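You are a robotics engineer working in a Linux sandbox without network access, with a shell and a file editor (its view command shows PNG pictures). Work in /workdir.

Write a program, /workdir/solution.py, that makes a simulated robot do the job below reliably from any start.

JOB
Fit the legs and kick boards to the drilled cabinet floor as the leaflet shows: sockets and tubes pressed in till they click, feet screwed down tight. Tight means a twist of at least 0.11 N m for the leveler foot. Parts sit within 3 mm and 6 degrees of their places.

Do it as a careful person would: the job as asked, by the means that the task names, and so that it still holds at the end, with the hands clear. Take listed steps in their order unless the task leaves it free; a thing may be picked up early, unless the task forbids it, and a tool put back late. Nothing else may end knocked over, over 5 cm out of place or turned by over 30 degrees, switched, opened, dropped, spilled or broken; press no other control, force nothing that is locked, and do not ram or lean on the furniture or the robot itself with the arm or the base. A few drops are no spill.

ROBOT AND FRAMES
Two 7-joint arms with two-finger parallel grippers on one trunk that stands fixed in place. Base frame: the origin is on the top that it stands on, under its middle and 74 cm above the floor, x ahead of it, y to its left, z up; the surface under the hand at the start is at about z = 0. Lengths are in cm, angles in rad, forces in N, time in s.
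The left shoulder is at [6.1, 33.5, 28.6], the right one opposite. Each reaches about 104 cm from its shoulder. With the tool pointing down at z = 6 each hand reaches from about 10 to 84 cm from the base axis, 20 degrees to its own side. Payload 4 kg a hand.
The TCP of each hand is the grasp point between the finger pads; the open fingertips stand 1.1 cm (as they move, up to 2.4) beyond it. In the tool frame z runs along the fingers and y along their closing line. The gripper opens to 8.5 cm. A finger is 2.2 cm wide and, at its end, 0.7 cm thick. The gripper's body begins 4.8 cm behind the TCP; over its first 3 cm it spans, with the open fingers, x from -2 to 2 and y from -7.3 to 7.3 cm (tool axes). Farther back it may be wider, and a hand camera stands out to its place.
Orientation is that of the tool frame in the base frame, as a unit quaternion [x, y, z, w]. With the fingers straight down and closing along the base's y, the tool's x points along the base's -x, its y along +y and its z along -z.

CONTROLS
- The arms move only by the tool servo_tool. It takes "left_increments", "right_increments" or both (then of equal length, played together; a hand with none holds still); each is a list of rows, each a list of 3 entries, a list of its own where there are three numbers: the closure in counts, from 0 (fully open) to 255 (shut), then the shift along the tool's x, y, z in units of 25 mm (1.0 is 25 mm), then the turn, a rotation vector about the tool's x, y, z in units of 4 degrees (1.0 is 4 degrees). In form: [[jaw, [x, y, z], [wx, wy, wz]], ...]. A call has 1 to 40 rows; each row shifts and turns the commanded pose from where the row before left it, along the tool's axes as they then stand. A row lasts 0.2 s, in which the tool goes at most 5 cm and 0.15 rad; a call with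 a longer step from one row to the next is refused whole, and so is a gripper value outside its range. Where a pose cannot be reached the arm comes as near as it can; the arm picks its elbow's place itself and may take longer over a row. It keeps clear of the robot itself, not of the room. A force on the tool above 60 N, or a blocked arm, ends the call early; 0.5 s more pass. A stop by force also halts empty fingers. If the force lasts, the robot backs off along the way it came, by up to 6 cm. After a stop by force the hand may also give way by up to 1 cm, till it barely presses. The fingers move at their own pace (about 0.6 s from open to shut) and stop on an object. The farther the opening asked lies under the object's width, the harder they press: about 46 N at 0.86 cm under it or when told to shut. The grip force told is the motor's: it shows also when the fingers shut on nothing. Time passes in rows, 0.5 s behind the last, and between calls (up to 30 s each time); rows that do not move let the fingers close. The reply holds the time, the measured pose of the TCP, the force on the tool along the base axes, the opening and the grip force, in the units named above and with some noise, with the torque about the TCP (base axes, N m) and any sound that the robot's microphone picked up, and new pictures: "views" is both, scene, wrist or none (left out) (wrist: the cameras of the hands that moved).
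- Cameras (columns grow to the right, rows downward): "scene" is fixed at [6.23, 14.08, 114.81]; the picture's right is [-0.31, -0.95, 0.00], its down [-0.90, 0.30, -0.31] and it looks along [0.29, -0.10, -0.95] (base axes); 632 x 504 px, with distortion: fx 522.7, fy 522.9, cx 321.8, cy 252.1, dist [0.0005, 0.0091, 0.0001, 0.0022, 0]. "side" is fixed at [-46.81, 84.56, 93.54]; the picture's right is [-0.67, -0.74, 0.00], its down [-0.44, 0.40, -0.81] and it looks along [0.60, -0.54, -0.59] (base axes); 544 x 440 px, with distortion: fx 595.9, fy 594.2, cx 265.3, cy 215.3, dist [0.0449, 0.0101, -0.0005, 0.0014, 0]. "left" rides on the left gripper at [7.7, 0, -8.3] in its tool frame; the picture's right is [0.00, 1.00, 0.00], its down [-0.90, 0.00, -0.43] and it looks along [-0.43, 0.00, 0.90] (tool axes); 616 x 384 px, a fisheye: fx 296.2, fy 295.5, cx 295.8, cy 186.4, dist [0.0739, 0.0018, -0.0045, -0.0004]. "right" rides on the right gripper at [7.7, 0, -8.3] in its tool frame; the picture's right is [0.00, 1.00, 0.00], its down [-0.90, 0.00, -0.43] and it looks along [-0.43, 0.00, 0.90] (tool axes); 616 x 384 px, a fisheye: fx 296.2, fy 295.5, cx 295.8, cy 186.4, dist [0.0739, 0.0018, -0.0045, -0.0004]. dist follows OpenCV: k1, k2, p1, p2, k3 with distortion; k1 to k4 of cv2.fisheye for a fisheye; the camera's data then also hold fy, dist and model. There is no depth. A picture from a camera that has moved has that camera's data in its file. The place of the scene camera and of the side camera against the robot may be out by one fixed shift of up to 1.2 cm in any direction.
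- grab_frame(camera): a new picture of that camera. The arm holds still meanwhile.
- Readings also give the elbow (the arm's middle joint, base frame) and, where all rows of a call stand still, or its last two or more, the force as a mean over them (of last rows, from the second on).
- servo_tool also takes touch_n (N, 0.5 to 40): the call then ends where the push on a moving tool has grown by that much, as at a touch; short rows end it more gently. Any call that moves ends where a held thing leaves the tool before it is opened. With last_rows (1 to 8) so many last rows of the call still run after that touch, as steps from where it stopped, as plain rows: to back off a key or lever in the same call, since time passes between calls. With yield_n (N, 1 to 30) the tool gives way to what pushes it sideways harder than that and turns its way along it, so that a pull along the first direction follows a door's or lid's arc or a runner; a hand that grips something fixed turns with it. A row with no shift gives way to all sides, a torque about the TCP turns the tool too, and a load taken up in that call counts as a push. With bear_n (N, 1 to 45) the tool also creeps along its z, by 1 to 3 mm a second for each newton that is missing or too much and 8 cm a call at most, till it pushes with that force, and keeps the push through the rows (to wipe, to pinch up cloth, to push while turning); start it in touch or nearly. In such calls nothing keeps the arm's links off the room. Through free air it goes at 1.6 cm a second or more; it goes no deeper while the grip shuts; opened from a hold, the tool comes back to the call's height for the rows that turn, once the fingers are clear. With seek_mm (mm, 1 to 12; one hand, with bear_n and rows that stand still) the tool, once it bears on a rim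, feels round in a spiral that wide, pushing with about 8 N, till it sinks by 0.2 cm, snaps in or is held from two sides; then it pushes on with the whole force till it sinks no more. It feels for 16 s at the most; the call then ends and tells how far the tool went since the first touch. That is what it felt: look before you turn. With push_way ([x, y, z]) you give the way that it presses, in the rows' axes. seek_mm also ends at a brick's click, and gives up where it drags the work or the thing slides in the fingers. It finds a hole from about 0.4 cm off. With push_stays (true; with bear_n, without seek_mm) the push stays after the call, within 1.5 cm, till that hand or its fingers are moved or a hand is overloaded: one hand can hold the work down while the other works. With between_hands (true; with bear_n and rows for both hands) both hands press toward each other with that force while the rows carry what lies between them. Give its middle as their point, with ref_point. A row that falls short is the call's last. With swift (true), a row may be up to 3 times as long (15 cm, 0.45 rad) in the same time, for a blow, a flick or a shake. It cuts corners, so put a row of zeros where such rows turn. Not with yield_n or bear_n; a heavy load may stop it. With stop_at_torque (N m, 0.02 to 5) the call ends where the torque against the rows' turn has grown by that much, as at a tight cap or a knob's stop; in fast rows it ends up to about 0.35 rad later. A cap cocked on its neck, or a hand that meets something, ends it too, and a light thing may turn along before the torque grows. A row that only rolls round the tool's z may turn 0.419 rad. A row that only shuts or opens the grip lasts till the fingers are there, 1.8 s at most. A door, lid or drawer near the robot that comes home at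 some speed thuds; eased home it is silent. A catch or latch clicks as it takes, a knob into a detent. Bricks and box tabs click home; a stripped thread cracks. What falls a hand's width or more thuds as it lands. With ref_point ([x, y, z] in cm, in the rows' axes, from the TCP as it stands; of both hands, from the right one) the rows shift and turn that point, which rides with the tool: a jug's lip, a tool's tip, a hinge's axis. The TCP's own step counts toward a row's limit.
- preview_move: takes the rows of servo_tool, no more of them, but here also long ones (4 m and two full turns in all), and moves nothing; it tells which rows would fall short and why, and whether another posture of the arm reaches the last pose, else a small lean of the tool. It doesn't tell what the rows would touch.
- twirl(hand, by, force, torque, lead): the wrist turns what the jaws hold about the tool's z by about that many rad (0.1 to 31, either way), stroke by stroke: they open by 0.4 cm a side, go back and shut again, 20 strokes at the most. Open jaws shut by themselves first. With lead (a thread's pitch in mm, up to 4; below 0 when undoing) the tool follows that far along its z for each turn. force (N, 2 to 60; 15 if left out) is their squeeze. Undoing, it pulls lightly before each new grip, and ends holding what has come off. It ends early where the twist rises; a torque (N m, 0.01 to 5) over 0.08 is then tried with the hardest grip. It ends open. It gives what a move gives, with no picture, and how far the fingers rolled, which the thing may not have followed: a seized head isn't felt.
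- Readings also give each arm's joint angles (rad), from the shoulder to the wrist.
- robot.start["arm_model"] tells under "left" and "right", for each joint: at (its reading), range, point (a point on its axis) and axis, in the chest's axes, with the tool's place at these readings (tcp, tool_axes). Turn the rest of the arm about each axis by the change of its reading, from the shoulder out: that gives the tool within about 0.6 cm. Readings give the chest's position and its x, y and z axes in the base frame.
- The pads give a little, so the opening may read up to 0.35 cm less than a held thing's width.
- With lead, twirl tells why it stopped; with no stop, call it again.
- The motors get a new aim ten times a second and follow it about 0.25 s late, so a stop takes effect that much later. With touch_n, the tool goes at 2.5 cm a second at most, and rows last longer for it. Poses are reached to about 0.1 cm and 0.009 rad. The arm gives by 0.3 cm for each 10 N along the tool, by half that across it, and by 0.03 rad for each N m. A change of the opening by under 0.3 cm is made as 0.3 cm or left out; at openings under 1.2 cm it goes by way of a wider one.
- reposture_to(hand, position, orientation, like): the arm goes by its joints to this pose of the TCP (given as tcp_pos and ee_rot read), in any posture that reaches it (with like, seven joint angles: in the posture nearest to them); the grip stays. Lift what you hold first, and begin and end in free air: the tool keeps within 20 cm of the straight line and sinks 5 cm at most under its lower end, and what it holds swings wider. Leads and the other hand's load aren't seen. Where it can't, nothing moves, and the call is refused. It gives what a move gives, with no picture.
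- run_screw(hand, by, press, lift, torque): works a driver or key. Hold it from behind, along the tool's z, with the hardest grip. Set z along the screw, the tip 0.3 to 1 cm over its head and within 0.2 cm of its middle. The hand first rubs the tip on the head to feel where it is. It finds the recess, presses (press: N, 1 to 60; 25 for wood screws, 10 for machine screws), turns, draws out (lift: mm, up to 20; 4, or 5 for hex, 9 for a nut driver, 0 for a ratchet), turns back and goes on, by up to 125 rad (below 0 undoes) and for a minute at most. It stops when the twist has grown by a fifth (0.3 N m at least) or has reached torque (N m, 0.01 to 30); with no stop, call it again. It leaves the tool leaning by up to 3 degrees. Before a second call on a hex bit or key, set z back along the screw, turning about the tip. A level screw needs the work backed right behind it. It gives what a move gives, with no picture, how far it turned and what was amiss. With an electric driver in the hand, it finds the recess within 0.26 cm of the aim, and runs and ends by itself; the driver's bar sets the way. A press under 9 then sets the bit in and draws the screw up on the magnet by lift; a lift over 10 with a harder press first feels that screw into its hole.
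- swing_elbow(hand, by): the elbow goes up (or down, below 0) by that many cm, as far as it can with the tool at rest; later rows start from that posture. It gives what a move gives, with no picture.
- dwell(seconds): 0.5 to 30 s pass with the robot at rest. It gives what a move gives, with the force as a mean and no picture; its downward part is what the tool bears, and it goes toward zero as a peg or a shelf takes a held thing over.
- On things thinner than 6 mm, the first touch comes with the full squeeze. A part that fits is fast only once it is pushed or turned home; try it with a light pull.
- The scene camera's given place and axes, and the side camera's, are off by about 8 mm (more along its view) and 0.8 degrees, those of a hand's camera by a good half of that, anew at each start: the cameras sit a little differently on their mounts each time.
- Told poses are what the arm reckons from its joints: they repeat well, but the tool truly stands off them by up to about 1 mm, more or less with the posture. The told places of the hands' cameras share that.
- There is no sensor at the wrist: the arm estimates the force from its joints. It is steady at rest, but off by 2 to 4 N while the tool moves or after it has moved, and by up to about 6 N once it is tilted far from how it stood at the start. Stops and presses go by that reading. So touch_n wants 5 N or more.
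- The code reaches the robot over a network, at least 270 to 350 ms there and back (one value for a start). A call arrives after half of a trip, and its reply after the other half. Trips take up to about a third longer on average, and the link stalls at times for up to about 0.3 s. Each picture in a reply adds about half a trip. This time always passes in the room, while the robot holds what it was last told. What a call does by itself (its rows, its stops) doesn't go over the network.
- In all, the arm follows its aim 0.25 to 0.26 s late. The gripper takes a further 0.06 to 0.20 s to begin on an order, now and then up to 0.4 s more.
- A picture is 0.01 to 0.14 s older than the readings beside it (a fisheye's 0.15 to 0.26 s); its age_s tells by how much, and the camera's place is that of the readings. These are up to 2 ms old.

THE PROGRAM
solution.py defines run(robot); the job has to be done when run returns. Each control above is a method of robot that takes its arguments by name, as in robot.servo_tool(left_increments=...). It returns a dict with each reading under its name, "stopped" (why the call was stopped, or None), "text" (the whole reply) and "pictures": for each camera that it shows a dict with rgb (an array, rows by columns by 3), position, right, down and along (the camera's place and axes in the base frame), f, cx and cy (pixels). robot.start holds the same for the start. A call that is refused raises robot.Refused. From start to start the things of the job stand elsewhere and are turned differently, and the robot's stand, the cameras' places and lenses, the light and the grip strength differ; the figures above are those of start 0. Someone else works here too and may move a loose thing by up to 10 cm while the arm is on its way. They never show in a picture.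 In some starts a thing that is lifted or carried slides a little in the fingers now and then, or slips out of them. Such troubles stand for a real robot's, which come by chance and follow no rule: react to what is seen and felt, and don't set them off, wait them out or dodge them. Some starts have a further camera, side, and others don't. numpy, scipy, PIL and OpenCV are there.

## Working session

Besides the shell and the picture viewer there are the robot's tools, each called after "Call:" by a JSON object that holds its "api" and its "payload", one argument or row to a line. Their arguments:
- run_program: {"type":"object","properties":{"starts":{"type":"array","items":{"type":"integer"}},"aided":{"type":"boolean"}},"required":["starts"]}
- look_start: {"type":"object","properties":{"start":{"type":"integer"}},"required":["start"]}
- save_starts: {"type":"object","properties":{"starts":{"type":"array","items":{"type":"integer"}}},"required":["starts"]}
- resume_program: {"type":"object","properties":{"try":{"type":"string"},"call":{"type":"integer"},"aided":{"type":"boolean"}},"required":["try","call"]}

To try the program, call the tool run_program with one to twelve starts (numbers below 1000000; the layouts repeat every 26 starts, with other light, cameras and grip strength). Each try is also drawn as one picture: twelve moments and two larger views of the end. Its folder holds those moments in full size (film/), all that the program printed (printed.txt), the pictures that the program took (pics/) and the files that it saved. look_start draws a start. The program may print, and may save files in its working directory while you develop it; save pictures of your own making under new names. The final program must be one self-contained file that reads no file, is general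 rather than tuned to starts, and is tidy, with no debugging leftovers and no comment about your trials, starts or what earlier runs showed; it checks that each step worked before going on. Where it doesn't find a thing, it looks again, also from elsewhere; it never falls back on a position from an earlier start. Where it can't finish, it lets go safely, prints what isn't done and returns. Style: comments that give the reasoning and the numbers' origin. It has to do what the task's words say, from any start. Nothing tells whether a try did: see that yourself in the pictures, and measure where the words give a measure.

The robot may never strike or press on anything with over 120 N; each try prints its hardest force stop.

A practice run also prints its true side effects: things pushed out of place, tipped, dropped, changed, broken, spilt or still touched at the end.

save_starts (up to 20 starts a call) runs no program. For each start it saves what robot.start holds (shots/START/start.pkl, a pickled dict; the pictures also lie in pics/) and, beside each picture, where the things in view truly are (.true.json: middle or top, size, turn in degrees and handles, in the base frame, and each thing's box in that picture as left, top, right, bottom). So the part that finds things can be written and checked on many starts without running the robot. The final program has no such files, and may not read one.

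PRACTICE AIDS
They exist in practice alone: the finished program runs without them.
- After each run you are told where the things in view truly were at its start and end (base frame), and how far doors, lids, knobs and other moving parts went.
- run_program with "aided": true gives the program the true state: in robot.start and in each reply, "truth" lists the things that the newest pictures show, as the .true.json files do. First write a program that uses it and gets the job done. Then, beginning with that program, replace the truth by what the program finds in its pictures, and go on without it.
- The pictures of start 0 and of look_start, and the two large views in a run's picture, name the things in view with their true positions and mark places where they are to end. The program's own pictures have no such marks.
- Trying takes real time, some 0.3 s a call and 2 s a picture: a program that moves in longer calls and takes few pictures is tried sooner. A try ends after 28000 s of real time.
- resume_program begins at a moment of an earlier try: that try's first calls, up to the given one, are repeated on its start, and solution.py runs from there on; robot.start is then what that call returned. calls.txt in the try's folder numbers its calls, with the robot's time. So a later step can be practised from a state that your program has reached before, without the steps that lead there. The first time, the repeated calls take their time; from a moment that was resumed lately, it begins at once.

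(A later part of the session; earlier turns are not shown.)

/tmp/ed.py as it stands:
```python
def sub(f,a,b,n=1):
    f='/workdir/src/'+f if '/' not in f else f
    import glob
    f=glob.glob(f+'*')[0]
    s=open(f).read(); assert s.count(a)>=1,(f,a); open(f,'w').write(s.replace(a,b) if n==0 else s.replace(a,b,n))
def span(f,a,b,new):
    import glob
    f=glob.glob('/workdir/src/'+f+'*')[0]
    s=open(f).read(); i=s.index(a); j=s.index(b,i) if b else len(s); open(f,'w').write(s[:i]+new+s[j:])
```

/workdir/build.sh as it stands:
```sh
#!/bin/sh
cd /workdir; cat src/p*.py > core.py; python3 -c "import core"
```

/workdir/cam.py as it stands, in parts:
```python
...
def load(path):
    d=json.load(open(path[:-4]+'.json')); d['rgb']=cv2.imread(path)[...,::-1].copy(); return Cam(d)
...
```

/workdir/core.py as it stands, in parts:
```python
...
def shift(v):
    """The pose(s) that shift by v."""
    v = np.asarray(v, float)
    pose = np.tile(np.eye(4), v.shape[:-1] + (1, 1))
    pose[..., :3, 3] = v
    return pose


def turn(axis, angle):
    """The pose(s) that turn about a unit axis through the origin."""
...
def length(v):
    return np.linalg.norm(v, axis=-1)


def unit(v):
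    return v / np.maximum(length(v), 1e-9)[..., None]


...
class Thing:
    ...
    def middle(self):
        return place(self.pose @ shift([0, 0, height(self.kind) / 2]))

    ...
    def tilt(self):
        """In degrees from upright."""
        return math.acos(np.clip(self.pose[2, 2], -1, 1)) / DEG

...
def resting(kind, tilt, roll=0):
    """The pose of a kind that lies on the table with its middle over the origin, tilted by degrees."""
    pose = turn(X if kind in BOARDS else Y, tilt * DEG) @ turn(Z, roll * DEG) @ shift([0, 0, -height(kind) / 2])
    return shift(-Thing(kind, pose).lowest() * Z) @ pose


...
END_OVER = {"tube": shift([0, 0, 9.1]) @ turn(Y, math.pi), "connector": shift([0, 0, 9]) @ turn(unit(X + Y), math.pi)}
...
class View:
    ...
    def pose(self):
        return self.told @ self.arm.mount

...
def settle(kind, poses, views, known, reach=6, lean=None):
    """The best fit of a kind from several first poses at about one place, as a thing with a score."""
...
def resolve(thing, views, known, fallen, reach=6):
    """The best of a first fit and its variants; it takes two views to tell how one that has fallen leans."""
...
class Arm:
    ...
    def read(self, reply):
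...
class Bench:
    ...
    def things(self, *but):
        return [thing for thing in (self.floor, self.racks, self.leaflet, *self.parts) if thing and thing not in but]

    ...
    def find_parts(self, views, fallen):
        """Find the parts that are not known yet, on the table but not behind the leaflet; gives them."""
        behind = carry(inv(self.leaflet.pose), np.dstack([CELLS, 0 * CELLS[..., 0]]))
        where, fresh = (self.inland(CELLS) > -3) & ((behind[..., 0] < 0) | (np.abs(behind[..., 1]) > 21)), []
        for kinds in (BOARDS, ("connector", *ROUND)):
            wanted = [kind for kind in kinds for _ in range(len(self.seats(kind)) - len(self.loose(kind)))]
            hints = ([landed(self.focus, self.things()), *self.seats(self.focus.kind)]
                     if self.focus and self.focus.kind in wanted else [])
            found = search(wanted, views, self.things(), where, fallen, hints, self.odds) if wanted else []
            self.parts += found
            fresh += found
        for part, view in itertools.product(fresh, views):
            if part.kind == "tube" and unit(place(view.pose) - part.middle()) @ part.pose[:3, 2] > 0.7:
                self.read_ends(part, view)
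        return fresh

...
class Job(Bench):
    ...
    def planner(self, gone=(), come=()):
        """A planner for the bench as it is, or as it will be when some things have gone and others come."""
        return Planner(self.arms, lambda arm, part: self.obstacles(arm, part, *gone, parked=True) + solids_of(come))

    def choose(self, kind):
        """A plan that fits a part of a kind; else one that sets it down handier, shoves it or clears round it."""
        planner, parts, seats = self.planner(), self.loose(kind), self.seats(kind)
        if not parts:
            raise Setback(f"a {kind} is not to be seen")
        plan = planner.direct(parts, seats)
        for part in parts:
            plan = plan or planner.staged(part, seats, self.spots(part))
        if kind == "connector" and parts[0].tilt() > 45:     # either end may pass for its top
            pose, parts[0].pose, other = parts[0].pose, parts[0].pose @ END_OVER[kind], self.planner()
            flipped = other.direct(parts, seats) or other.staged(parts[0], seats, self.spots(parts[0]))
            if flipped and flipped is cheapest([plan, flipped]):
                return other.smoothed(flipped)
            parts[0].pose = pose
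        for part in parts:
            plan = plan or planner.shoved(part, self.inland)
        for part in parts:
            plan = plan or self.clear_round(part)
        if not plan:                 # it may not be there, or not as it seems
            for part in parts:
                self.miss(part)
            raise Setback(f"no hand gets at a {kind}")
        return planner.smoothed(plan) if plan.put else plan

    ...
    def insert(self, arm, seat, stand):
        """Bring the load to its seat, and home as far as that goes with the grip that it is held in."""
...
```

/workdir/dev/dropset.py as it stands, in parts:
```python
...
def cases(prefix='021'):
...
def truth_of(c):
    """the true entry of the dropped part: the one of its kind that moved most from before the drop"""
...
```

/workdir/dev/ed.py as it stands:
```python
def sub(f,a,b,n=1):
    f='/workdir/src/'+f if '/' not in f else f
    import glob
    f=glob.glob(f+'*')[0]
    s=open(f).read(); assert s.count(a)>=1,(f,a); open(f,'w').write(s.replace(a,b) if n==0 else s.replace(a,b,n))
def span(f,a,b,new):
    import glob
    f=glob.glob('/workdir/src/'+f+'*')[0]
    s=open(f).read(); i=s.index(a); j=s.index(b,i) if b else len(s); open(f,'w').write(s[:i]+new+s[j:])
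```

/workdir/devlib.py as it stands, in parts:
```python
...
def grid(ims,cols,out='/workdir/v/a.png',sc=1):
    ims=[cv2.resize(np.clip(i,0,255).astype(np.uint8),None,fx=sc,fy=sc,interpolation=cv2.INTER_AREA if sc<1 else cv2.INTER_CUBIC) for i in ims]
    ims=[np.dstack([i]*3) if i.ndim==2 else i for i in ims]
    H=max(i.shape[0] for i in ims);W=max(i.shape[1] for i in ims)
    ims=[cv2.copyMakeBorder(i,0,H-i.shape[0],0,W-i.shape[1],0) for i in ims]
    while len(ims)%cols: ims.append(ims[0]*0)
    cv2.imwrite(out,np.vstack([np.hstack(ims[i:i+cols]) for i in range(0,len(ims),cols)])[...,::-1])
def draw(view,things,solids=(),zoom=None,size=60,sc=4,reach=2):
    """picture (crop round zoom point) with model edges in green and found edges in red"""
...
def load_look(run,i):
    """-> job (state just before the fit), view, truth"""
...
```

Call:
{"api": "run_program", "payload": {
  "starts": [216,224,225,227,228,230],
  "aided": true
}}

```text
start 216: the program ran to its end; ended at 2866 s after 863 calls; force stops 0; side effects: none; picture: runs/023_start216/film.png
truly, at the start (base frame, cm): drilled cabinet floor middle [28.9, -4.4, 0.9], turned -48.0 degrees; long kick board middle [5.5, 19.2, 4.5], turned -135.0 degrees; short kick board middle [13.7, 13.4, 4.5], turned 54.0 degrees; corner connector middle [35.8, -27.1, 4.5], turned 41.0 degrees; leveler socket middle [8.6, -16.0, 2.1], turned -173.0 degrees; leveler socket middle [18.6, -39.6, 2.1], turned 167.0 degrees; leveler socket middle [52.5, -24.4, 2.3], turned 46.0 degrees; leveler socket middle [56.5, -13.5, 2.3], turned -45.0 degrees; leveler tube middle [26.1, -31.1, 1.4], turned 31.0 degrees; leveler tube middle [50.0, -31.3, 4.6], turned -45.0 degrees; leveler tube middle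 [55.0, -47.2, 1.4], turned -84.0 degrees; leveler tube middle [42.5, -19.6, 1.4], turned 137.0 degrees; leveler foot middle [68.3, -29.5, 1.7], turned 55.0 degrees; leveler foot middle [35.2, -56.1, 1.7], turned 172.0 degrees; leveler foot middle [36.8, -45.0, 1.7], turned -150.0 degrees; leveler foot middle [70.2, -20.7, 1.7], turned -20.0 degrees
truly, at the end (base frame, cm): drilled cabinet floor middle [28.8, -4.7, 0.9], turned -49.0 degrees; long kick board middle [22.7, -11.5, 6.3], turned -49.0 degrees; short kick board middle [22.5, 4.6, 6.3], turned -139.0 degrees; corner connector middle [12.0, -2.0, 6.3], turned -48.0 degrees; leveler socket middle [40.7, -7.0, 2.7], turned -165.0 degrees; leveler socket middle [16.9, -2.3, 2.7], turned 41.0 degrees; leveler socket middle [28.3, 7.4, 2.7], turned 104.0 degrees; leveler socket middle [29.3, -16.8, 2.7], turned -139.0 degrees; leveler tube middle [16.9, -2.3, 6.9], turned 75.0 degrees; leveler tube middle [40.7, -7.0, 6.9], turned 26.0 degrees; leveler tube middle [29.3, -16.8, 6.9], turned 21.0 degrees; leveler tube middle [28.3, 7.4, 6.9], turned -113.0 degrees; leveler foot middle [28.3, 7.4, 11.6], turned 28.0 degrees; leveler foot middle [16.9, -2.3, 11.6], turned -47.0 degrees; leveler foot middle [29.3, -16.8, 11.6], turned 141.0 degrees; leveler foot middle [40.7, -7.0, 11.5], turned -3.0 degrees
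Setback: a socket has slipped out of the fingers.
Setback: a tube has slipped out of the fingers.
Setback: a tube has slipped out of the fingers.
Setback: a tube has slipped out of the fingers.
Setback: a tube has slipped out of the fingers.
Setback: a long board has slipped out of the fingers.
Setback: a long board has been set down by feel.
Setback: a long board is not where it was.
Setback: a connector has slipped out of the fingers.
Setback: the hand has met something on its way to a connector.
Setback: the hand has met something on its way to a connector.
Setback: a foot has slipped out of the fingers.
All parts are fitted.
t 2865.5 calls 860 cpu 491

start 224: the program ran to its end; ended at 2045 s after 666 calls; force stops 0; side effects: none; picture: runs/023_start224/film.png
truly, at the start (base frame, cm): drilled cabinet floor middle [37.5, 13.1, 0.9], turned 87.0 degrees; long kick board middle [37.4, 59.5, 4.5], turned -162.0 degrees; short kick board middle [37.5, 40.2, 4.5], turned 180.0 degrees; corner connector middle [47.4, 33.0, 4.5], turned 1.0 degrees; leveler socket middle [8.7, -15.1, 2.1], turned 35.0 degrees; leveler socket middle [33.2, -9.5, 2.3], turned -90.0 degrees; leveler socket middle [41.8, -9.5, 2.3], turned -90.0 degrees; leveler socket middle [50.4, -9.5, 2.3], turned -90.0 degrees; leveler tube middle [11.3, 2.7, 1.4], turned 144.0 degrees; leveler tube middle [15.6, 17.6, 1.4], turned 147.0 degrees; leveler tube middle [56.5, -20.1, 1.5], turned -1.0 degrees; leveler tube middle [54.3, -28.5, 1.4], turned -103.0 degrees; leveler foot middle [19.5, -25.3, 1.7], turned 1.0 degrees; leveler foot middle [31.8, -30.4, 1.7], turned -35.0 degrees; leveler foot middle [20.6, -7.0, 1.7], turned -156.0 degrees; leveler foot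 middle [41.0, -31.8, 1.7], turned 30.0 degrees
truly, at the end (base frame, cm): drilled cabinet floor middle [37.6, 13.1, 0.9], turned 84.0 degrees; long kick board middle [46.7, 13.4, 6.3], turned 85.0 degrees; short kick board middle [35.4, 2.2, 6.3], turned -5.0 degrees; corner connector middle [47.3, -1.0, 6.3], turned 84.0 degrees; leveler socket middle [46.0, 21.8, 2.7], turned 34.0 degrees; leveler socket middle [31.0, 23.3, 2.7], turned -95.0 degrees; leveler socket middle [29.2, 4.4, 2.7], turned -27.0 degrees; leveler socket middle [44.1, 2.9, 2.7], turned -58.0 degrees; leveler tube middle [44.1, 2.9, 6.9], turned -111.0 degrees; leveler tube middle [46.0, 21.8, 6.9], turned -34.0 degrees; leveler tube middle [29.2, 4.4, 6.9], turned -25.0 degrees; leveler tube middle [31.0, 23.3, 6.9], turned -35.0 degrees; leveler foot middle [46.0, 21.8, 11.5], turned -42.0 degrees; leveler foot middle [31.0, 23.3, 11.5], turned -172.0 degrees; leveler foot middle [44.1, 2.9, 11.5], turned -146.0 degrees; leveler foot middle [29.2, 4.4, 11.6], turned -117.0 degrees
Setback: a tube has slipped out of the fingers.
Setback: the right arm falls short of a pose.
Setback: the right arm falls short of a pose.
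Setback: a tube has slipped out of the fingers.
Setback: a long board has slipped out of the fingers.
Setback: a long board is not where it was.
Setback: a short board has slipped out of the fingers.
Setback: a foot has slipped out of the fingers.
All parts are fitted.
t 2045.2 calls 666 cpu 154

start 225: the program ran to its end; ended at 2064 s after 639 calls; force stops 0; side effects: none; picture: runs/023_start225/film.png
truly, at the start (base frame, cm): drilled cabinet floor middle [38.6, 12.4, 0.9], turned -86.0 degrees; long kick board middle [41.0, 59.2, 4.5], turned 39.0 degrees; short kick board middle [37.5, 40.2, 4.5], turned 180.0 degrees; corner connector middle [44.3, 31.8, 4.5], turned 43.0 degrees; leveler socket middle [4.7, -9.0, 2.1], turned -10.0 degrees; leveler socket middle [17.0, -26.4, 2.1], turned 120.0 degrees; leveler socket middle [41.8, -9.5, 2.3], turned -90.0 degrees; leveler socket middle [55.5, -19.6, 2.1], turned 94.0 degrees; leveler tube middle [13.3, 11.5, 1.4], turned 127.0 degrees; leveler tube middle [47.2, -29.5, 1.4], turned 5.0 degrees; leveler tube middle [18.6, -2.1, 1.4], turned -45.0 degrees; leveler tube middle [34.6, -13.2, 4.6], turned -129.0 degrees; leveler foot middle [41.0, -35.7, 1.7], turned -178.0 degrees; leveler foot middle [27.3, -21.6, 1.8], turned -7.0 degrees; leveler foot middle [36.6, -21.0, 1.7], turned 2.0 degrees; leveler foot middle [54.5, -32.3, 1.7], turned -10.0 degrees
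truly, at the end (base frame, cm): drilled cabinet floor middle [37.7, 14.7, 0.9], turned -86.0 degrees; long kick board middle [28.7, 12.9, 6.3], turned -86.0 degrees; short kick board middle [38.0, 25.8, 6.3], turned -176.0 degrees; corner connector middle [25.7, 26.9, 6.3], turned -86.0 degrees; leveler socket middle [44.5, 24.7, 2.7], turned 156.0 degrees; leveler socket middle [30.9, 4.7, 2.7], turned 88.0 degrees; leveler socket middle [45.8, 5.8, 2.7], turned -100.0 degrees; leveler socket middle [29.5, 23.7, 2.7], turned -165.0 degrees; leveler tube middle [44.5, 24.7, 6.9], turned -112.0 degrees; leveler tube middle [29.5, 23.7, 6.9], turned -81.0 degrees; leveler tube middle [30.9, 4.7, 6.9], turned 69.0 degrees; leveler tube middle [45.8, 5.8, 6.9], turned 161.0 degrees; leveler foot middle [45.8, 5.8, 11.5], turned -83.0 degrees; leveler foot middle [30.9, 4.7, 11.5], turned -8.0 degrees; leveler foot middle [44.5, 24.7, 11.5], turned 53.0 degrees; leveler foot middle [29.5, 23.7, 11.5], turned 12.0 degrees
Setback: a socket has slipped out of the fingers.
Setback: the cabinet floor is not where it was.
Setback: a tube does not show in the fingers as it was taken.
Setback: a tube has been set down by feel.
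Setback: a tube has slipped out of the fingers.
Setback: a long board has slipped out of the fingers.
Setback: a long board has slipped out of the fingers.
Setback: a connector has slipped out of the fingers.
All parts are fitted.
t 2063.9 calls 639 cpu 198

start 227: the program ran to its end; ended at 1851 s after 573 calls; force stops 0; side effects: none; picture: runs/023_start227/film.png
truly, at the start (base frame, cm): drilled cabinet floor middle [33.1, 8.9, 0.9], turned 99.0 degrees; long kick board middle [32.1, 38.5, 4.5], turned 5.0 degrees; short kick board middle [32.5, 30.2, 4.5], turned 180.0 degrees; corner connector middle [41.9, 51.3, 4.5], turned 156.0 degrees; leveler socket middle [17.4, -14.3, 2.1], turned 91.0 degrees; leveler socket middle [28.4, -24.5, 2.2], turned 45.0 degrees; leveler socket middle [0.4, -22.9, 2.1], turned -121.0 degrees; leveler socket middle [45.9, -23.5, 2.3], turned -44.0 degrees; leveler tube middle [10.8, 3.2, 1.4], turned 12.0 degrees; leveler tube middle [4.0, -8.4, 1.4], turned 12.0 degrees; leveler tube middle [36.8, -27.5, 4.6], turned -90.0 degrees; leveler tube middle [34.2, -44.8, 1.4], turned -19.0 degrees; leveler foot middle [23.8, -46.9, 1.7], turned 90.0 degrees; leveler foot middle [15.9, -42.1, 1.7], turned -161.0 degrees; leveler foot middle [36.8, -35.0, 1.9], turned -90.0 degrees; leveler foot middle [44.0, -39.5, 1.7], turned 37.0 degrees
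truly, at the end (base frame, cm): drilled cabinet floor middle [33.7, 8.5, 0.9], turned 90.0 degrees; long kick board middle [42.7, 9.7, 6.3], turned 90.0 degrees; short kick board middle [32.4, -2.5, 6.3], turned 0.0 degrees; corner connector middle [44.5, -4.5, 6.3], turned 88.0 degrees; leveler socket middle [26.1, -0.9, 2.7], turned 148.0 degrees; leveler socket middle [41.1, -1.0, 2.7], turned 116.0 degrees; leveler socket middle [26.3, 18.1, 2.7], turned 77.0 degrees; leveler socket middle [41.3, 18.0, 2.7], turned -9.0 degrees; leveler tube middle [26.1, -0.9, 6.9], turned 137.0 degrees; leveler tube middle [41.1, -1.0, 6.9], turned -7.0 degrees; leveler tube middle [41.3, 18.0, 6.9], turned -173.0 degrees; leveler tube middle [26.3, 18.1, 6.9], turned -61.0 degrees; leveler foot middle [41.3, 18.0, 11.5], turned -27.0 degrees; leveler foot middle [26.1, -0.9, 11.6], turned 51.0 degrees; leveler foot middle [26.3, 18.1, 11.6], turned 20.0 degrees; leveler foot middle [41.1, -1.0, 11.6], turned 100.0 degrees
Setback: a tube has slipped out of the fingers.
Setback: the fingers have not got a tube as they should.
Setback: a short board has slipped out of the fingers.
Setback: a connector has slipped out of the fingers.
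Setback: a foot has slipped out of the fingers.
All parts are fitted.
t 1850.4 calls 572 cpu 149

start 228: the program ran to its end; ended at 1963 s after 638 calls; force stops 0; side effects: none; picture: runs/023_start228/film.png
truly, at the start (base frame, cm): drilled cabinet floor middle [35.3, -5.5, 0.9], turned -83.0 degrees; long kick board middle [41.4, 39.4, 4.5], turned -87.0 degrees; short kick board middle [37.5, 20.2, 4.5], turned 180.0 degrees; corner connector middle [26.7, 27.7, 4.5], turned -158.0 degrees; leveler socket middle [24.6, -29.5, 2.3], turned -90.0 degrees; leveler socket middle [33.2, -29.5, 2.3], turned -90.0 degrees; leveler socket middle [41.8, -29.5, 2.3], turned -90.0 degrees; leveler socket middle [50.4, -29.5, 2.3], turned -90.0 degrees; leveler tube middle [54.8, -55.1, 1.4], turned 124.0 degrees; leveler tube middle [39.8, -51.3, 1.4], turned 140.0 degrees; leveler tube middle [19.0, -43.1, 1.4], turned 79.0 degrees; leveler tube middle [29.9, -49.6, 4.6], turned 69.0 degrees; leveler foot middle [12.6, -21.4, 1.7], turned -13.0 degrees; leveler foot middle [34.0, -40.7, 1.7], turned -1.0 degrees; leveler foot middle [23.7, -53.0, 1.7], turned -80.0 degrees; leveler foot middle [46.1, -50.7, 1.7], turned -150.0 degrees
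truly, at the end (base frame, cm): drilled cabinet floor middle [34.9, -5.6, 0.9], turned -85.0 degrees; long kick board middle [25.9, -7.6, 6.3], turned -85.0 degrees; short kick board middle [34.9, 5.5, 6.3], turned -175.0 degrees; corner connector middle [22.7, 6.2, 6.3], turned 5.0 degrees; leveler socket middle [28.3, -15.8, 2.7], turned -97.0 degrees; leveler socket middle [26.5, 3.1, 2.7], turned -117.0 degrees; leveler socket middle [43.2, -14.4, 2.7], turned -69.0 degrees; leveler socket middle [41.4, 4.5, 2.7], turned -113.0 degrees; leveler tube middle [28.3, -15.8, 6.9], turned -34.0 degrees; leveler tube middle [26.5, 3.1, 6.9], turned -100.0 degrees; leveler tube middle [43.2, -14.4, 6.9], turned 89.0 degrees; leveler tube middle [41.4, 4.5, 6.9], turned 120.0 degrees; leveler foot middle [41.4, 4.5, 11.6], turned 44.0 degrees; leveler foot middle [26.5, 3.1, 11.5], turned 119.0 degrees; leveler foot middle [28.3, -15.8, 11.6], turned -92.0 degrees; leveler foot middle [43.2, -14.4, 11.5], turned -19.0 degrees
Setback: a tube has slipped out of the fingers.
Setback: a tube has slipped out of the fingers.
Setback: a long board has slipped out of the fingers.
Setback: a connector has slipped out of the fingers.
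Setback: a foot has slipped out of the fingers.
Setback: a foot is not where it was.
All parts are fitted.
t 1963.0 calls 637 cpu 161

start 230: the program ran to its end; ended at 1816 s after 573 calls; force stops 0; side effects: none; picture: runs/023_start230/film.png
truly, at the start (base frame, cm): drilled cabinet floor middle [36.4, 16.5, 0.9], turned -81.0 degrees; long kick board middle [37.5, 49.7, 4.5], turned 180.0 degrees; short kick board middle [37.5, 40.2, 4.5], turned 180.0 degrees; corner connector middle [31.1, 59.2, 4.5], turned 122.0 degrees; leveler socket middle [23.8, -31.0, 2.1], turned 160.0 degrees; leveler socket middle [33.2, -9.5, 2.3], turned -90.0 degrees; leveler socket middle [20.0, -5.6, 2.1], turned 91.0 degrees; leveler socket middle [36.7, -37.3, 2.1], turned 146.0 degrees; leveler tube middle [9.3, 13.7, 1.4], turned 61.0 degrees; leveler tube middle [50.0, -13.1, 4.6], turned 87.0 degrees; leveler tube middle [45.8, -32.2, 1.4], turned 103.0 degrees; leveler tube middle [60.8, -18.4, 1.4], turned 98.0 degrees; leveler foot middle [6.8, -9.6, 1.7], turned 92.0 degrees; leveler foot middle [55.3, -12.9, 1.7], turned -1.0 degrees; leveler foot middle [41.8, -25.0, 1.9], turned -90.0 degrees; leveler foot middle [54.4, -30.7, 1.7], turned -11.0 degrees
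truly, at the end (base frame, cm): drilled cabinet floor middle [35.8, 16.0, 0.9], turned -84.0 degrees; long kick board middle [26.9, 13.9, 6.3], turned -84.0 degrees; short kick board middle [35.7, 27.2, 6.3], turned -174.0 degrees; corner connector middle [23.4, 27.7, 6.3], turned 8.0 degrees; leveler socket middle [29.4, 5.8, 2.7], turned 157.0 degrees; leveler socket middle [27.3, 24.7, 2.7], turned -162.0 degrees; leveler socket middle [44.3, 7.4, 2.7], turned 79.0 degrees; leveler socket middle [42.2, 26.3, 2.7], turned 79.0 degrees; leveler tube middle [42.2, 26.3, 6.9], turned -68.0 degrees; leveler tube middle [44.3, 7.4, 6.9], turned 78.0 degrees; leveler tube middle [29.4, 5.8, 6.9], turned 156.0 degrees; leveler tube middle [27.3, 24.7, 6.9], turned -158.0 degrees; leveler foot middle [42.2, 26.3, 11.6], turned -170.0 degrees; leveler foot middle [27.3, 24.7, 11.5], turned 38.0 degrees; leveler foot middle [29.4, 5.8, 11.6], turned -117.0 degrees; leveler foot middle [44.3, 7.4, 11.5], turned 57.0 degrees
Setback: a socket has slipped out of the fingers.
Setback: the fingers have not got a socket as they should.
Setback: a short board has slipped out of the fingers.
Setback: a connector has slipped out of the fingers.
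Setback: a foot has slipped out of the fingers.
All parts are fitted.
t 1815.6 calls 573 cpu 163
```

```bash
cd /workdir
for r in 023_start228 023_start230 023_start225; do echo $r; grep -n "part connector\|load connector\|DROP conn" -B1 runs/$r/log.txt | grep -v "^--" | sed -e 's/  */ /g' -e 's/ERR.*ttilt/tt/' -e 's/dyaw.*//' | grep "look\|connector" | cut -c1-90 | tr '\n' ';' | cut -c1-1100; echo; done
```

```text
023_start228
607- #344 look 79 right;608: part connector [26.74 27.8 4.52] tilt 0.0 sc 0.63 tt 0 ;614: DROP connector from [26.95 28.29 9.05];640- #370 look 85 right;641: part connector [21.74 21.03 1.32] tilt 90.0 sc 0.64 tt 90 ;657- #375 look 86 left;658: part connector [21.72 21.04 1.33] tilt 90.0 sc 0.74 tt 90 ;669- #382 look 87 left;670: load connector [39.44 18.43 8.47] tilt 0.3 sc 0.64 tt 180 ;683- #390 look 88 left;684: part connector [39.31 18.43 4.56] tilt 0.4 sc 0.62 tt 180 ;695: load connector [22.61 6.27 17.35] tilt 0.6 sc 0.54 tt 180 ;702: load connector [22.49 6.4 15.93] tilt 0.0 sc 0.55 tt 180 ;709: load connector [22.56 6.36 15.93] tilt 0.1 sc 0.53 tt 180 ;716: load connector [22.59 6.36 15.98] tilt 0.2 sc 0.52 tt 180 ;723: load connector [22.53 6.46 15.95] tilt 0.1 sc 0.50 tt 180 ;

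023_start230
556: part connector [31.13 59.14 4.49] tilt 0.0 sc 0.71 tt 0 ;606- #346 look 77 left;607: part connector [31.15 59.15 4.47] tilt 0.0 sc 0.72 tt 0 ;616: DROP connector from [35.68 42.52 16.45];638- #369 look 83 left;639: part connector [44.78 37.55 1.28] tilt 90.0 sc 0.71 tt 90 ;654- #373 look 84 left;655: part connector [44.75 37.58 1.28] tilt 90.0 sc 0.62 tt 90 ;664- #380 look 85 left;665: load connector [36.29 16.87 10.39] tilt 0.5 sc 0.63 tt 179 ;679- #389 look 86 right;680: part connector [36.35 16.99 6.41] tilt 0.2 sc 0.57 tt 180 ;691: load connector [23.2 27.51 17.33] tilt 0.3 sc 0.66 tt 179 ;698: load connector [23.29 27.49 16. ] tilt 0.1 sc 0.67 tt 179 ;705: load connector [23.26 27.58 15.93] tilt 0.4 sc 0.72 tt 180 ;

023_start225
828- #440 look 98 left;829: part connector [44.37 32.13 4.46] tilt 0.0 sc 0.59 tt 0 ;835: DROP connector from [44.32 31.6 9.01];856- #461 look 104 left;857: part connector [37.46 35.48 1.3 ] tilt 90.0 sc 0.65 tt 90 ;872- #465 look 105 left;873: part connector [37.41 35.53 1.31] tilt 90.0 sc 0.63 tt 90 ;882- #472 look 106 left;883: load connector [38.21 15.02 10.37] tilt 0.1 sc 0.67 tt 0 ;897- #481 look 107 right;898: part connector [38.53 15.2 6.35] tilt 0.1 sc 0.44 tt 0 ;909: load connector [25.9 26.99 17.28] tilt 0.5 sc 0.44 tt 1 ;
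```

```bash
cd /workdir && cat > /tmp/k2.py <<'EOF'
import sys; sys.path.insert(0,'/workdir')
from devlib import *
ims=[]
for run,k,p in (('023_start228',79,(26.7,27.8,7)),('023_start228',88,(39.3,18.4,7)),('023_start228',86,(21.7,21,1.3)),('023_start230',77,(31.1,59.1,7)),('023_start230',86,(36.3,17,8.8)),('023_start230',84,(44.7,37.6,1.3))):
    job,v,tr=load_look(run,k); ims.append(draw(v,[],zoom=p,size=90,sc=2))
grid(ims,3)
EOF
python3 /tmp/k2.py; grep -h -i "connector" runs/023_start228/pics/*.true.json 2>/dev/null | head -2 | cut -c1-400; python3 - <<'EOF'
import pickle
L=pickle.load(open('/workdir/runs/023_start228/look088.pkl','rb'))
print([t for t in L['truth'] if 'conn' in t['name']])
EOF
```

```text
[{'name': 'corner connector', 'centre': [39.4, 18.4, 4.5], 'size': [2.6, 2.6, 9.0], 'yaw': 90.0, 'tilt': 180, 'foot_top_z': [0.0, 9.0]}]
```

View /workdir/v/a.png

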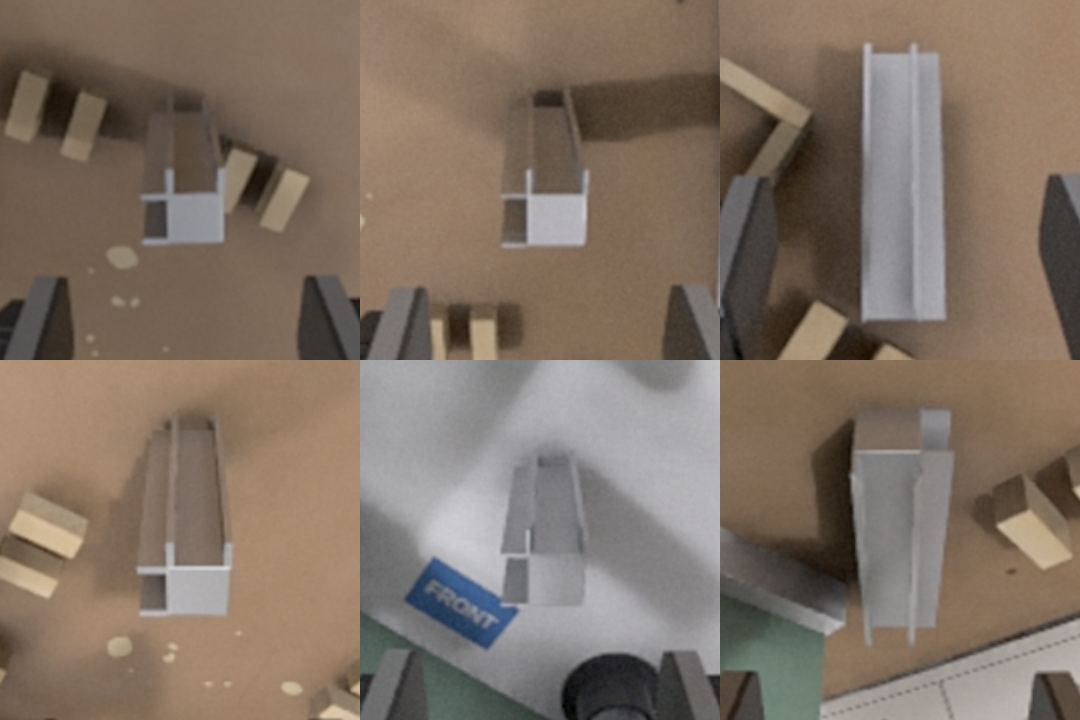

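View /workdir/runs/023_start228/film.png

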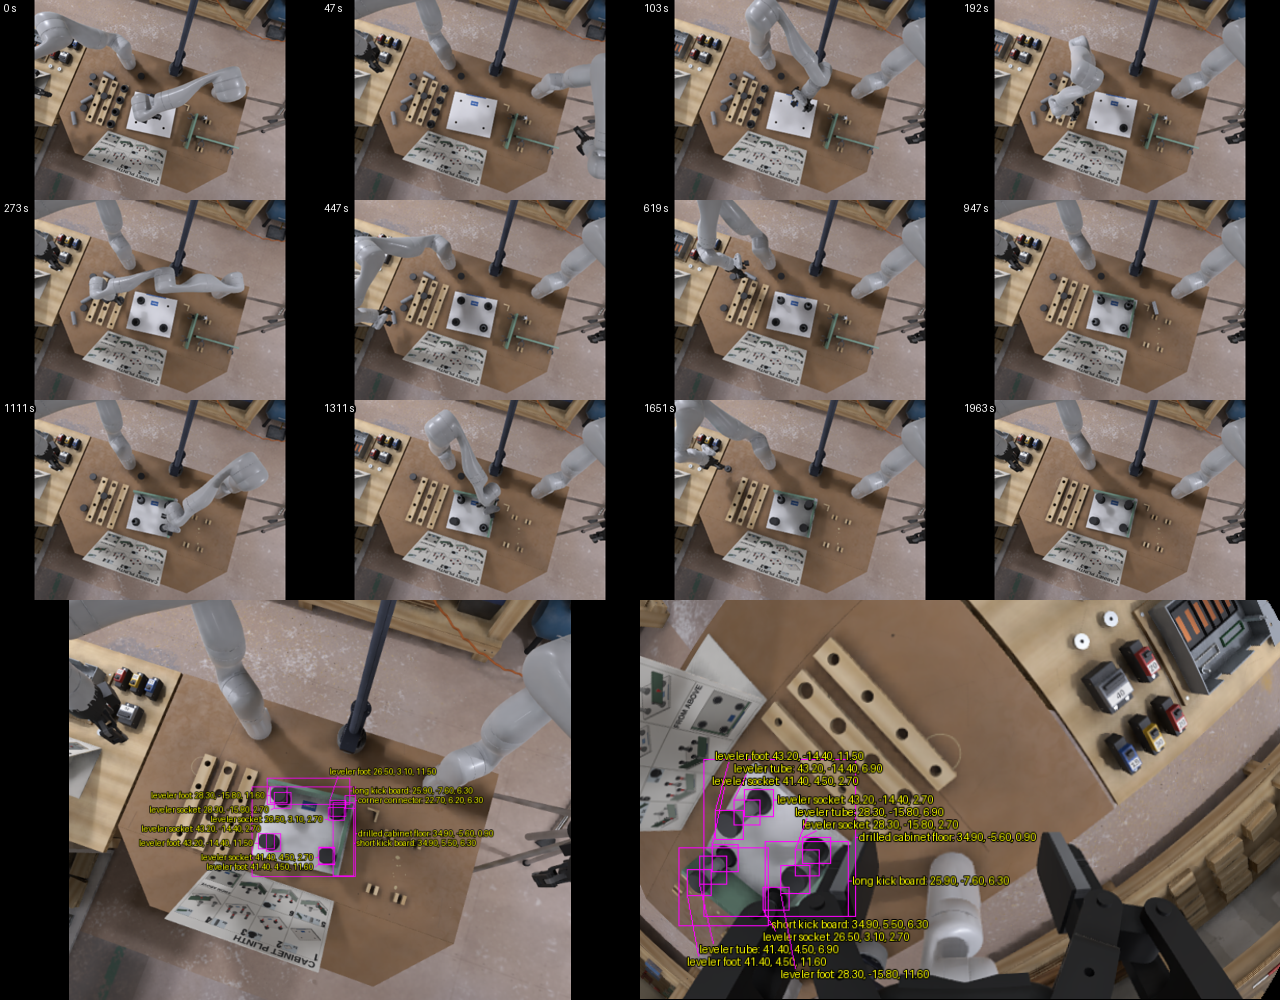

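```bash
cd /workdir && cat > /tmp/k3.py <<'EOF'
import sys; sys.path.insert(0,'/workdir/dev')
from dropset import *
for pre in ('021','022','023'):
  for c in cases(pre):
    if c['kind']!='connector' or not c['studies']: continue
    t,job=truth_of(c)
    if not t or abs(t['tilt']-90)>10: continue
    S=[s for s in c['studies'] if length(s[1]-t['centre'])<2]
    if not S: continue
    views=[load_look(c['run'],k)[1] for k in S[0][2]]; known=job.things(); known=[k for k in known if k.kind!='connector']
    base=shift(np.array(t['centre'])*[1,1,0]+(t['centre'][2]-1.3)*Z)
    best=settle('connector',[base@turn(Z,a*DEG)@resting('connector',90)@shift([-.4,-.4,0])@shift([.4,.4,0]) for a in range(0,180,15)],views,known,10)
    best=resolve(best,views,known,True); P=best.pose
    d=lambda v:abs((math.atan2(v[1],v[0])/DEG-t['yaw']+180)%360-180)
    x,y=P[:3,0],P[:3,1]
    if abs(x[2])<.8 and abs(y[2])<.8: right=d(x)<d(y)
    elif abs(x[2])<.5: right=d(x)<8
    else: right=not d(y)<8
    top=P[:3,2]*(1 if right else -1); way=(np.array(t['centre'])-job.focus.middle())*[1,1,0]
    print(c['run'],'sc %.2f'%best.score,'focus tilt %.0f z %.0f'%(job.focus.tilt(),job.focus.middle()[2]),'dist %.1f'%length(way),'top.way %.2f'%(top@unit(way)))
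EOF
python3 /tmp/k3.py
```

```text
021_start16 sc 0.71 focus tilt 0 z 14 dist 10.4 top.way 0.90
021_start2 sc 0.59 focus tilt 0 z 11 dist 7.0 top.way 1.00
021_start9 sc 0.37 focus tilt 0 z 11 dist 10.8 top.way 1.00
022_start217 sc 0.48 focus tilt 0 z 9 dist 8.8 top.way 1.00
022_start218 sc 0.66 focus tilt 3 z 13 dist 7.8 top.way 0.99
023_start216 sc 0.68 focus tilt 0 z 13 dist 9.1 top.way 1.00
023_start225 sc 0.64 focus tilt 0 z 9 dist 7.9 top.way 0.71
023_start228 sc 0.64 focus tilt 0 z 9 dist 9.0 top.way 0.92
023_start230 sc 0.71 focus tilt 9 z 16 dist 10.4 top.way 0.98
```

```bash
cd /workdir && python3 - <<'EOF'
exec(open('/workdir/dev/ed.py').read())
span('p7','''        if kind == "connector" and parts[0].tilt() > 45:''','''        for part in parts:
            plan = plan or planner.shoved''','')
sub('p6','''        for part, view in itertools.product(fresh, views):
''','''        for part in fresh:           # the connector's ends look alike, but it topples with its top outward
            if part.kind == "connector" and self.focus:
                outward = self.focus.pose[:3, 2] + 0.2 * (part.middle() - self.focus.middle()) * [1, 1, 0] + 2 * Z
                part.pose = part.pose @ (END_OVER["connector"] if part.pose[:3, 2] @ outward < 0 else np.eye(4))
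        for part, view in itertools.product(fresh, views):
''')
EOF
./build.sh; f() { sed -e 's/  */ /g' -e 's/\[ /[/g' -e 's/ \]/]/g' | cut -c1-${1:-170}; }
g() { echo "--- $1: $2"; grep -B${3:-14} "SETBACK.*$2" runs/$1/log.txt | grep "plan\|part \|load \|SETB\|floor \|${4:-XXX}" | f | head -${5:-6}; }
g 023_start216 "set down by feel" 8 servo 8; g 023_start216 "board is not where" 10; g 023_start216 "has met something" 14 touch_n 14; g 023_start224 "falls short" 10 "servo\|repos" 9
```

```text
--- 023_start216: set down by feel
 load long board [19.61 -25.35 8.42] tilt 0.3 sc 0.17 ERR [-0.69 -1.25 -4.18] ttilt 101 dyaw 4.8 change [-0.05 0.02 0.01] [-0.1 -0.1 0.2]
 #464 1301s R servo6 {'touch_n': 10} at [14.17 -15.79 5.83] off [0.06 -0.02 -0.05] F [-2. 0. -1.8] w 3.68 q 
 #465 1302s R servo17 {'touch_n': 6} at [14.22 -15.76 5.79] off [0.01 -0.05 -2.51] F [-2. -1. -2.5] w 3.68 q stopped in row 4 (right hand): TOUCH; the commanded pose now 
 #466 1304s R servo1 at [14.19 -15.84 5.73] off [0.03 0.08 0.06] F [-3. -0.7 1.7] w 8.48 q 
 #467 1306s R servo4 at [14.17 -15.82 12.77] off [0.05 0.06 0.02] F [-3.6 -1.2 0.] w 8.48 q 
 !! SETBACK a long board has been set down by feel
--- 023_start216: board is not where
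 plan right cost 2.0 grip 0.0 [60.09 -51.18 4.22] -> [21.15 -13. 6.37] seat tilt 0 z [0.01 -0. -1.] [-0. 0. -1.] open 3.8 2.5999999999999996
 part long board [60.09 -48.83 4.21] tilt 0.8 sc 0.14 ERR [-0.11 -2.03 0.61] ttilt 20 dyaw -1.1 moved [0. 0. 0.]
 !! SETBACK a long board is not where it was
--- 023_start216: has met something
 plan right cost 6.5 grip 2.0 [36.1 -22.05 1.66] -> [48. -57. 4.5] STAGE tilt 0 z [-0.35 -0.42 -0.84] [-0. -0.84 -0.54] open 3.95 4.55
 part connector [36.4 -22.33 1.24] tilt 90.0 sc 0.62 ERR [0.1 -0.03 -0.06] ttilt 90 dyaw 0.3 moved [-0.02 -0.02 -0.02]
 #619 1802s R servo8 {'touch_n': 12} at [37.94 -20.28 6.45] off [-0.01 -0.05 -0.04] F [-1.4 0.7 0.4] w 4.0 q 
 #620 1804s R servo8 {'touch_n': 8} at [37.97 -20.3 3.57] off [-0.04 -0.03 -0.66] F [-2.3 0.3 1.1] w 4.0 q stopped in row 8 (right hand): TOUCH; the commanded pose now li
 !! SETBACK the hand has met something on its way to a connector
 plan right cost 7.4 grip 2.4 [36.09 -22. 1.63] -> [48. -57. 4.5] STAGE tilt 0 z [-0.45 -0.54 -0.71] [-0. -0.71 -0.71] open 3.95 4.55
 part connector [36.37 -22.21 1.23] tilt 90.0 sc 0.74 ERR [0.07 0.09 -0.07] ttilt 90 dyaw 0.3 moved [-0.03 0.05 0.]
 #632 1863s R servo7 {'touch_n': 12} at [37.24 -21.03 6.32] off [-0.01 0.01 -0.02] F [-1.5 -0.2 -1.1] w 4.0 q 
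 #633 1866s R servo7 {'touch_n': 8} at [37.18 -21.01 3.46] off [0.05 -0.01 -0.66] F [-3.4 -0.4 1.8] w 4.0 q stopped in row 7 (right hand): TOUCH; the commanded pose now l
 !! SETBACK the hand has met something on its way to a connector
--- 023_start224: falls short
 #244 624s R servo1 at [45.51 22.18 16.3] off [0.05 0.04 0.03] F [0. -0.3 0.1] w 4.24 q 
 #245 636s R repos at [14.66 36.29 10.05] off [0.02 0.02 -0.] F [0.8 -1.2 -1.6] w 4.24 q [1.3 1.1 0. 0.7 -0.4 1.3 -1.5] 
 part tube [11.7 30.77 1.47] tilt 88.0 sc 0.68 ERR [0.1 0.07 0.07] ttilt 90 moved [0.02 0.26 0.02]
 #247 638s R servo1 at [14.66 36.29 10.03] off [0.02 0.02 0.02] F [0.7 -1.2 -1.4] w 0.0 q 
 #248 641s R servo8 {'touch_n': 12} at [14.56 36.65 6.43] off [0.05 0.03 0.06] F [1.1 -0.8 -0.3] w 0.0 q 
 #249 643s R servo7 {'touch_n': 8} at [14.59 36.6 2.9] off [0.01 0.04 0.09] F [0.4 -0.6 -0.3] w 0.0 q 
 #250 644s R servo19 {'touch_n': 10} at [14.2 35.68 3.] off [-2.65 -7.67 -0.01] F [0.2 -0.2 -0.3] w 0.0 q right hand out of reach, approached as far as the arm can: row 3
 #251 645s R servo17 {'touch_n': 10} at [14.21 35.65 2.94] off [-2.66 -7.64 0.05] F [0.2 -0.4 -0.6] w 0.0 q right hand out of reach, approached as far as the arm can: row
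 !! SETBACK the right arm falls short of a pose
```

```bash
cd /workdir && ls && cat build.sh && wc -l src/* core.py && ./build.sh && cat solution.py && cat res.sh
```

```text
__pycache__
build.sh
cam.py
collect.py
core.py
ctx.sh
dev
dev.py
devlib.py
kin.py
layouts.py
lg.sh
mont.py
pics
rect.py
res.sh
runs
shots
sm.sh
solution.py
src
src_016
src_019
st.sh
start0
survey.py
survey2.py
v
xlib.py
#!/bin/sh
cd /workdir; cat src/p*.py > core.py; python3 -c "import core"
    16 src/p0_head.py
   311 src/p1_shapes.py
   118 src/p2_arm.py
   527 src/p3_vision.py
   283 src/p4_motion.py
   231 src/p5_plan.py
   343 src/p6_bench.py
   510 src/p7_job.py
  2339 core.py
  4678 total
import sys; sys.path.insert(0,'/workdir')
import dev, core
def run(robot): dev.main(robot, then=dev.hazard({'socket':.2,'tube':.15,'foot':.25,'long board':.3,'short board':.3,'connector':.6}))
#!/bin/sh
# res.sh folder n : make solution.py resume from a checkpoint
cat > /workdir/solution.py <<EOF
import sys; sys.path.insert(0,'/workdir')
import dev, core
def run(robot): dev.main(robot$( [ -n "$1" ] && echo ", resume=('$1', $2)"))
EOF
```

```bash
cd /workdir && time python3 dev/smoke.py 2>&1 | tail -15
```

```text
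undefined set()
unknown attrs set()
unused [] long lines 9
15
[('short board', np.float64(0.53)), ('long board', np.float64(0.63)), ('socket', np.float64(0.72)), ('tube', np.float64(0.72)), ('connector', np.float64(0.65)), ('foot', np.float64(0.79))] 15
real	3m16.537s
user	3m10.956s
sys	0m0.820s
```

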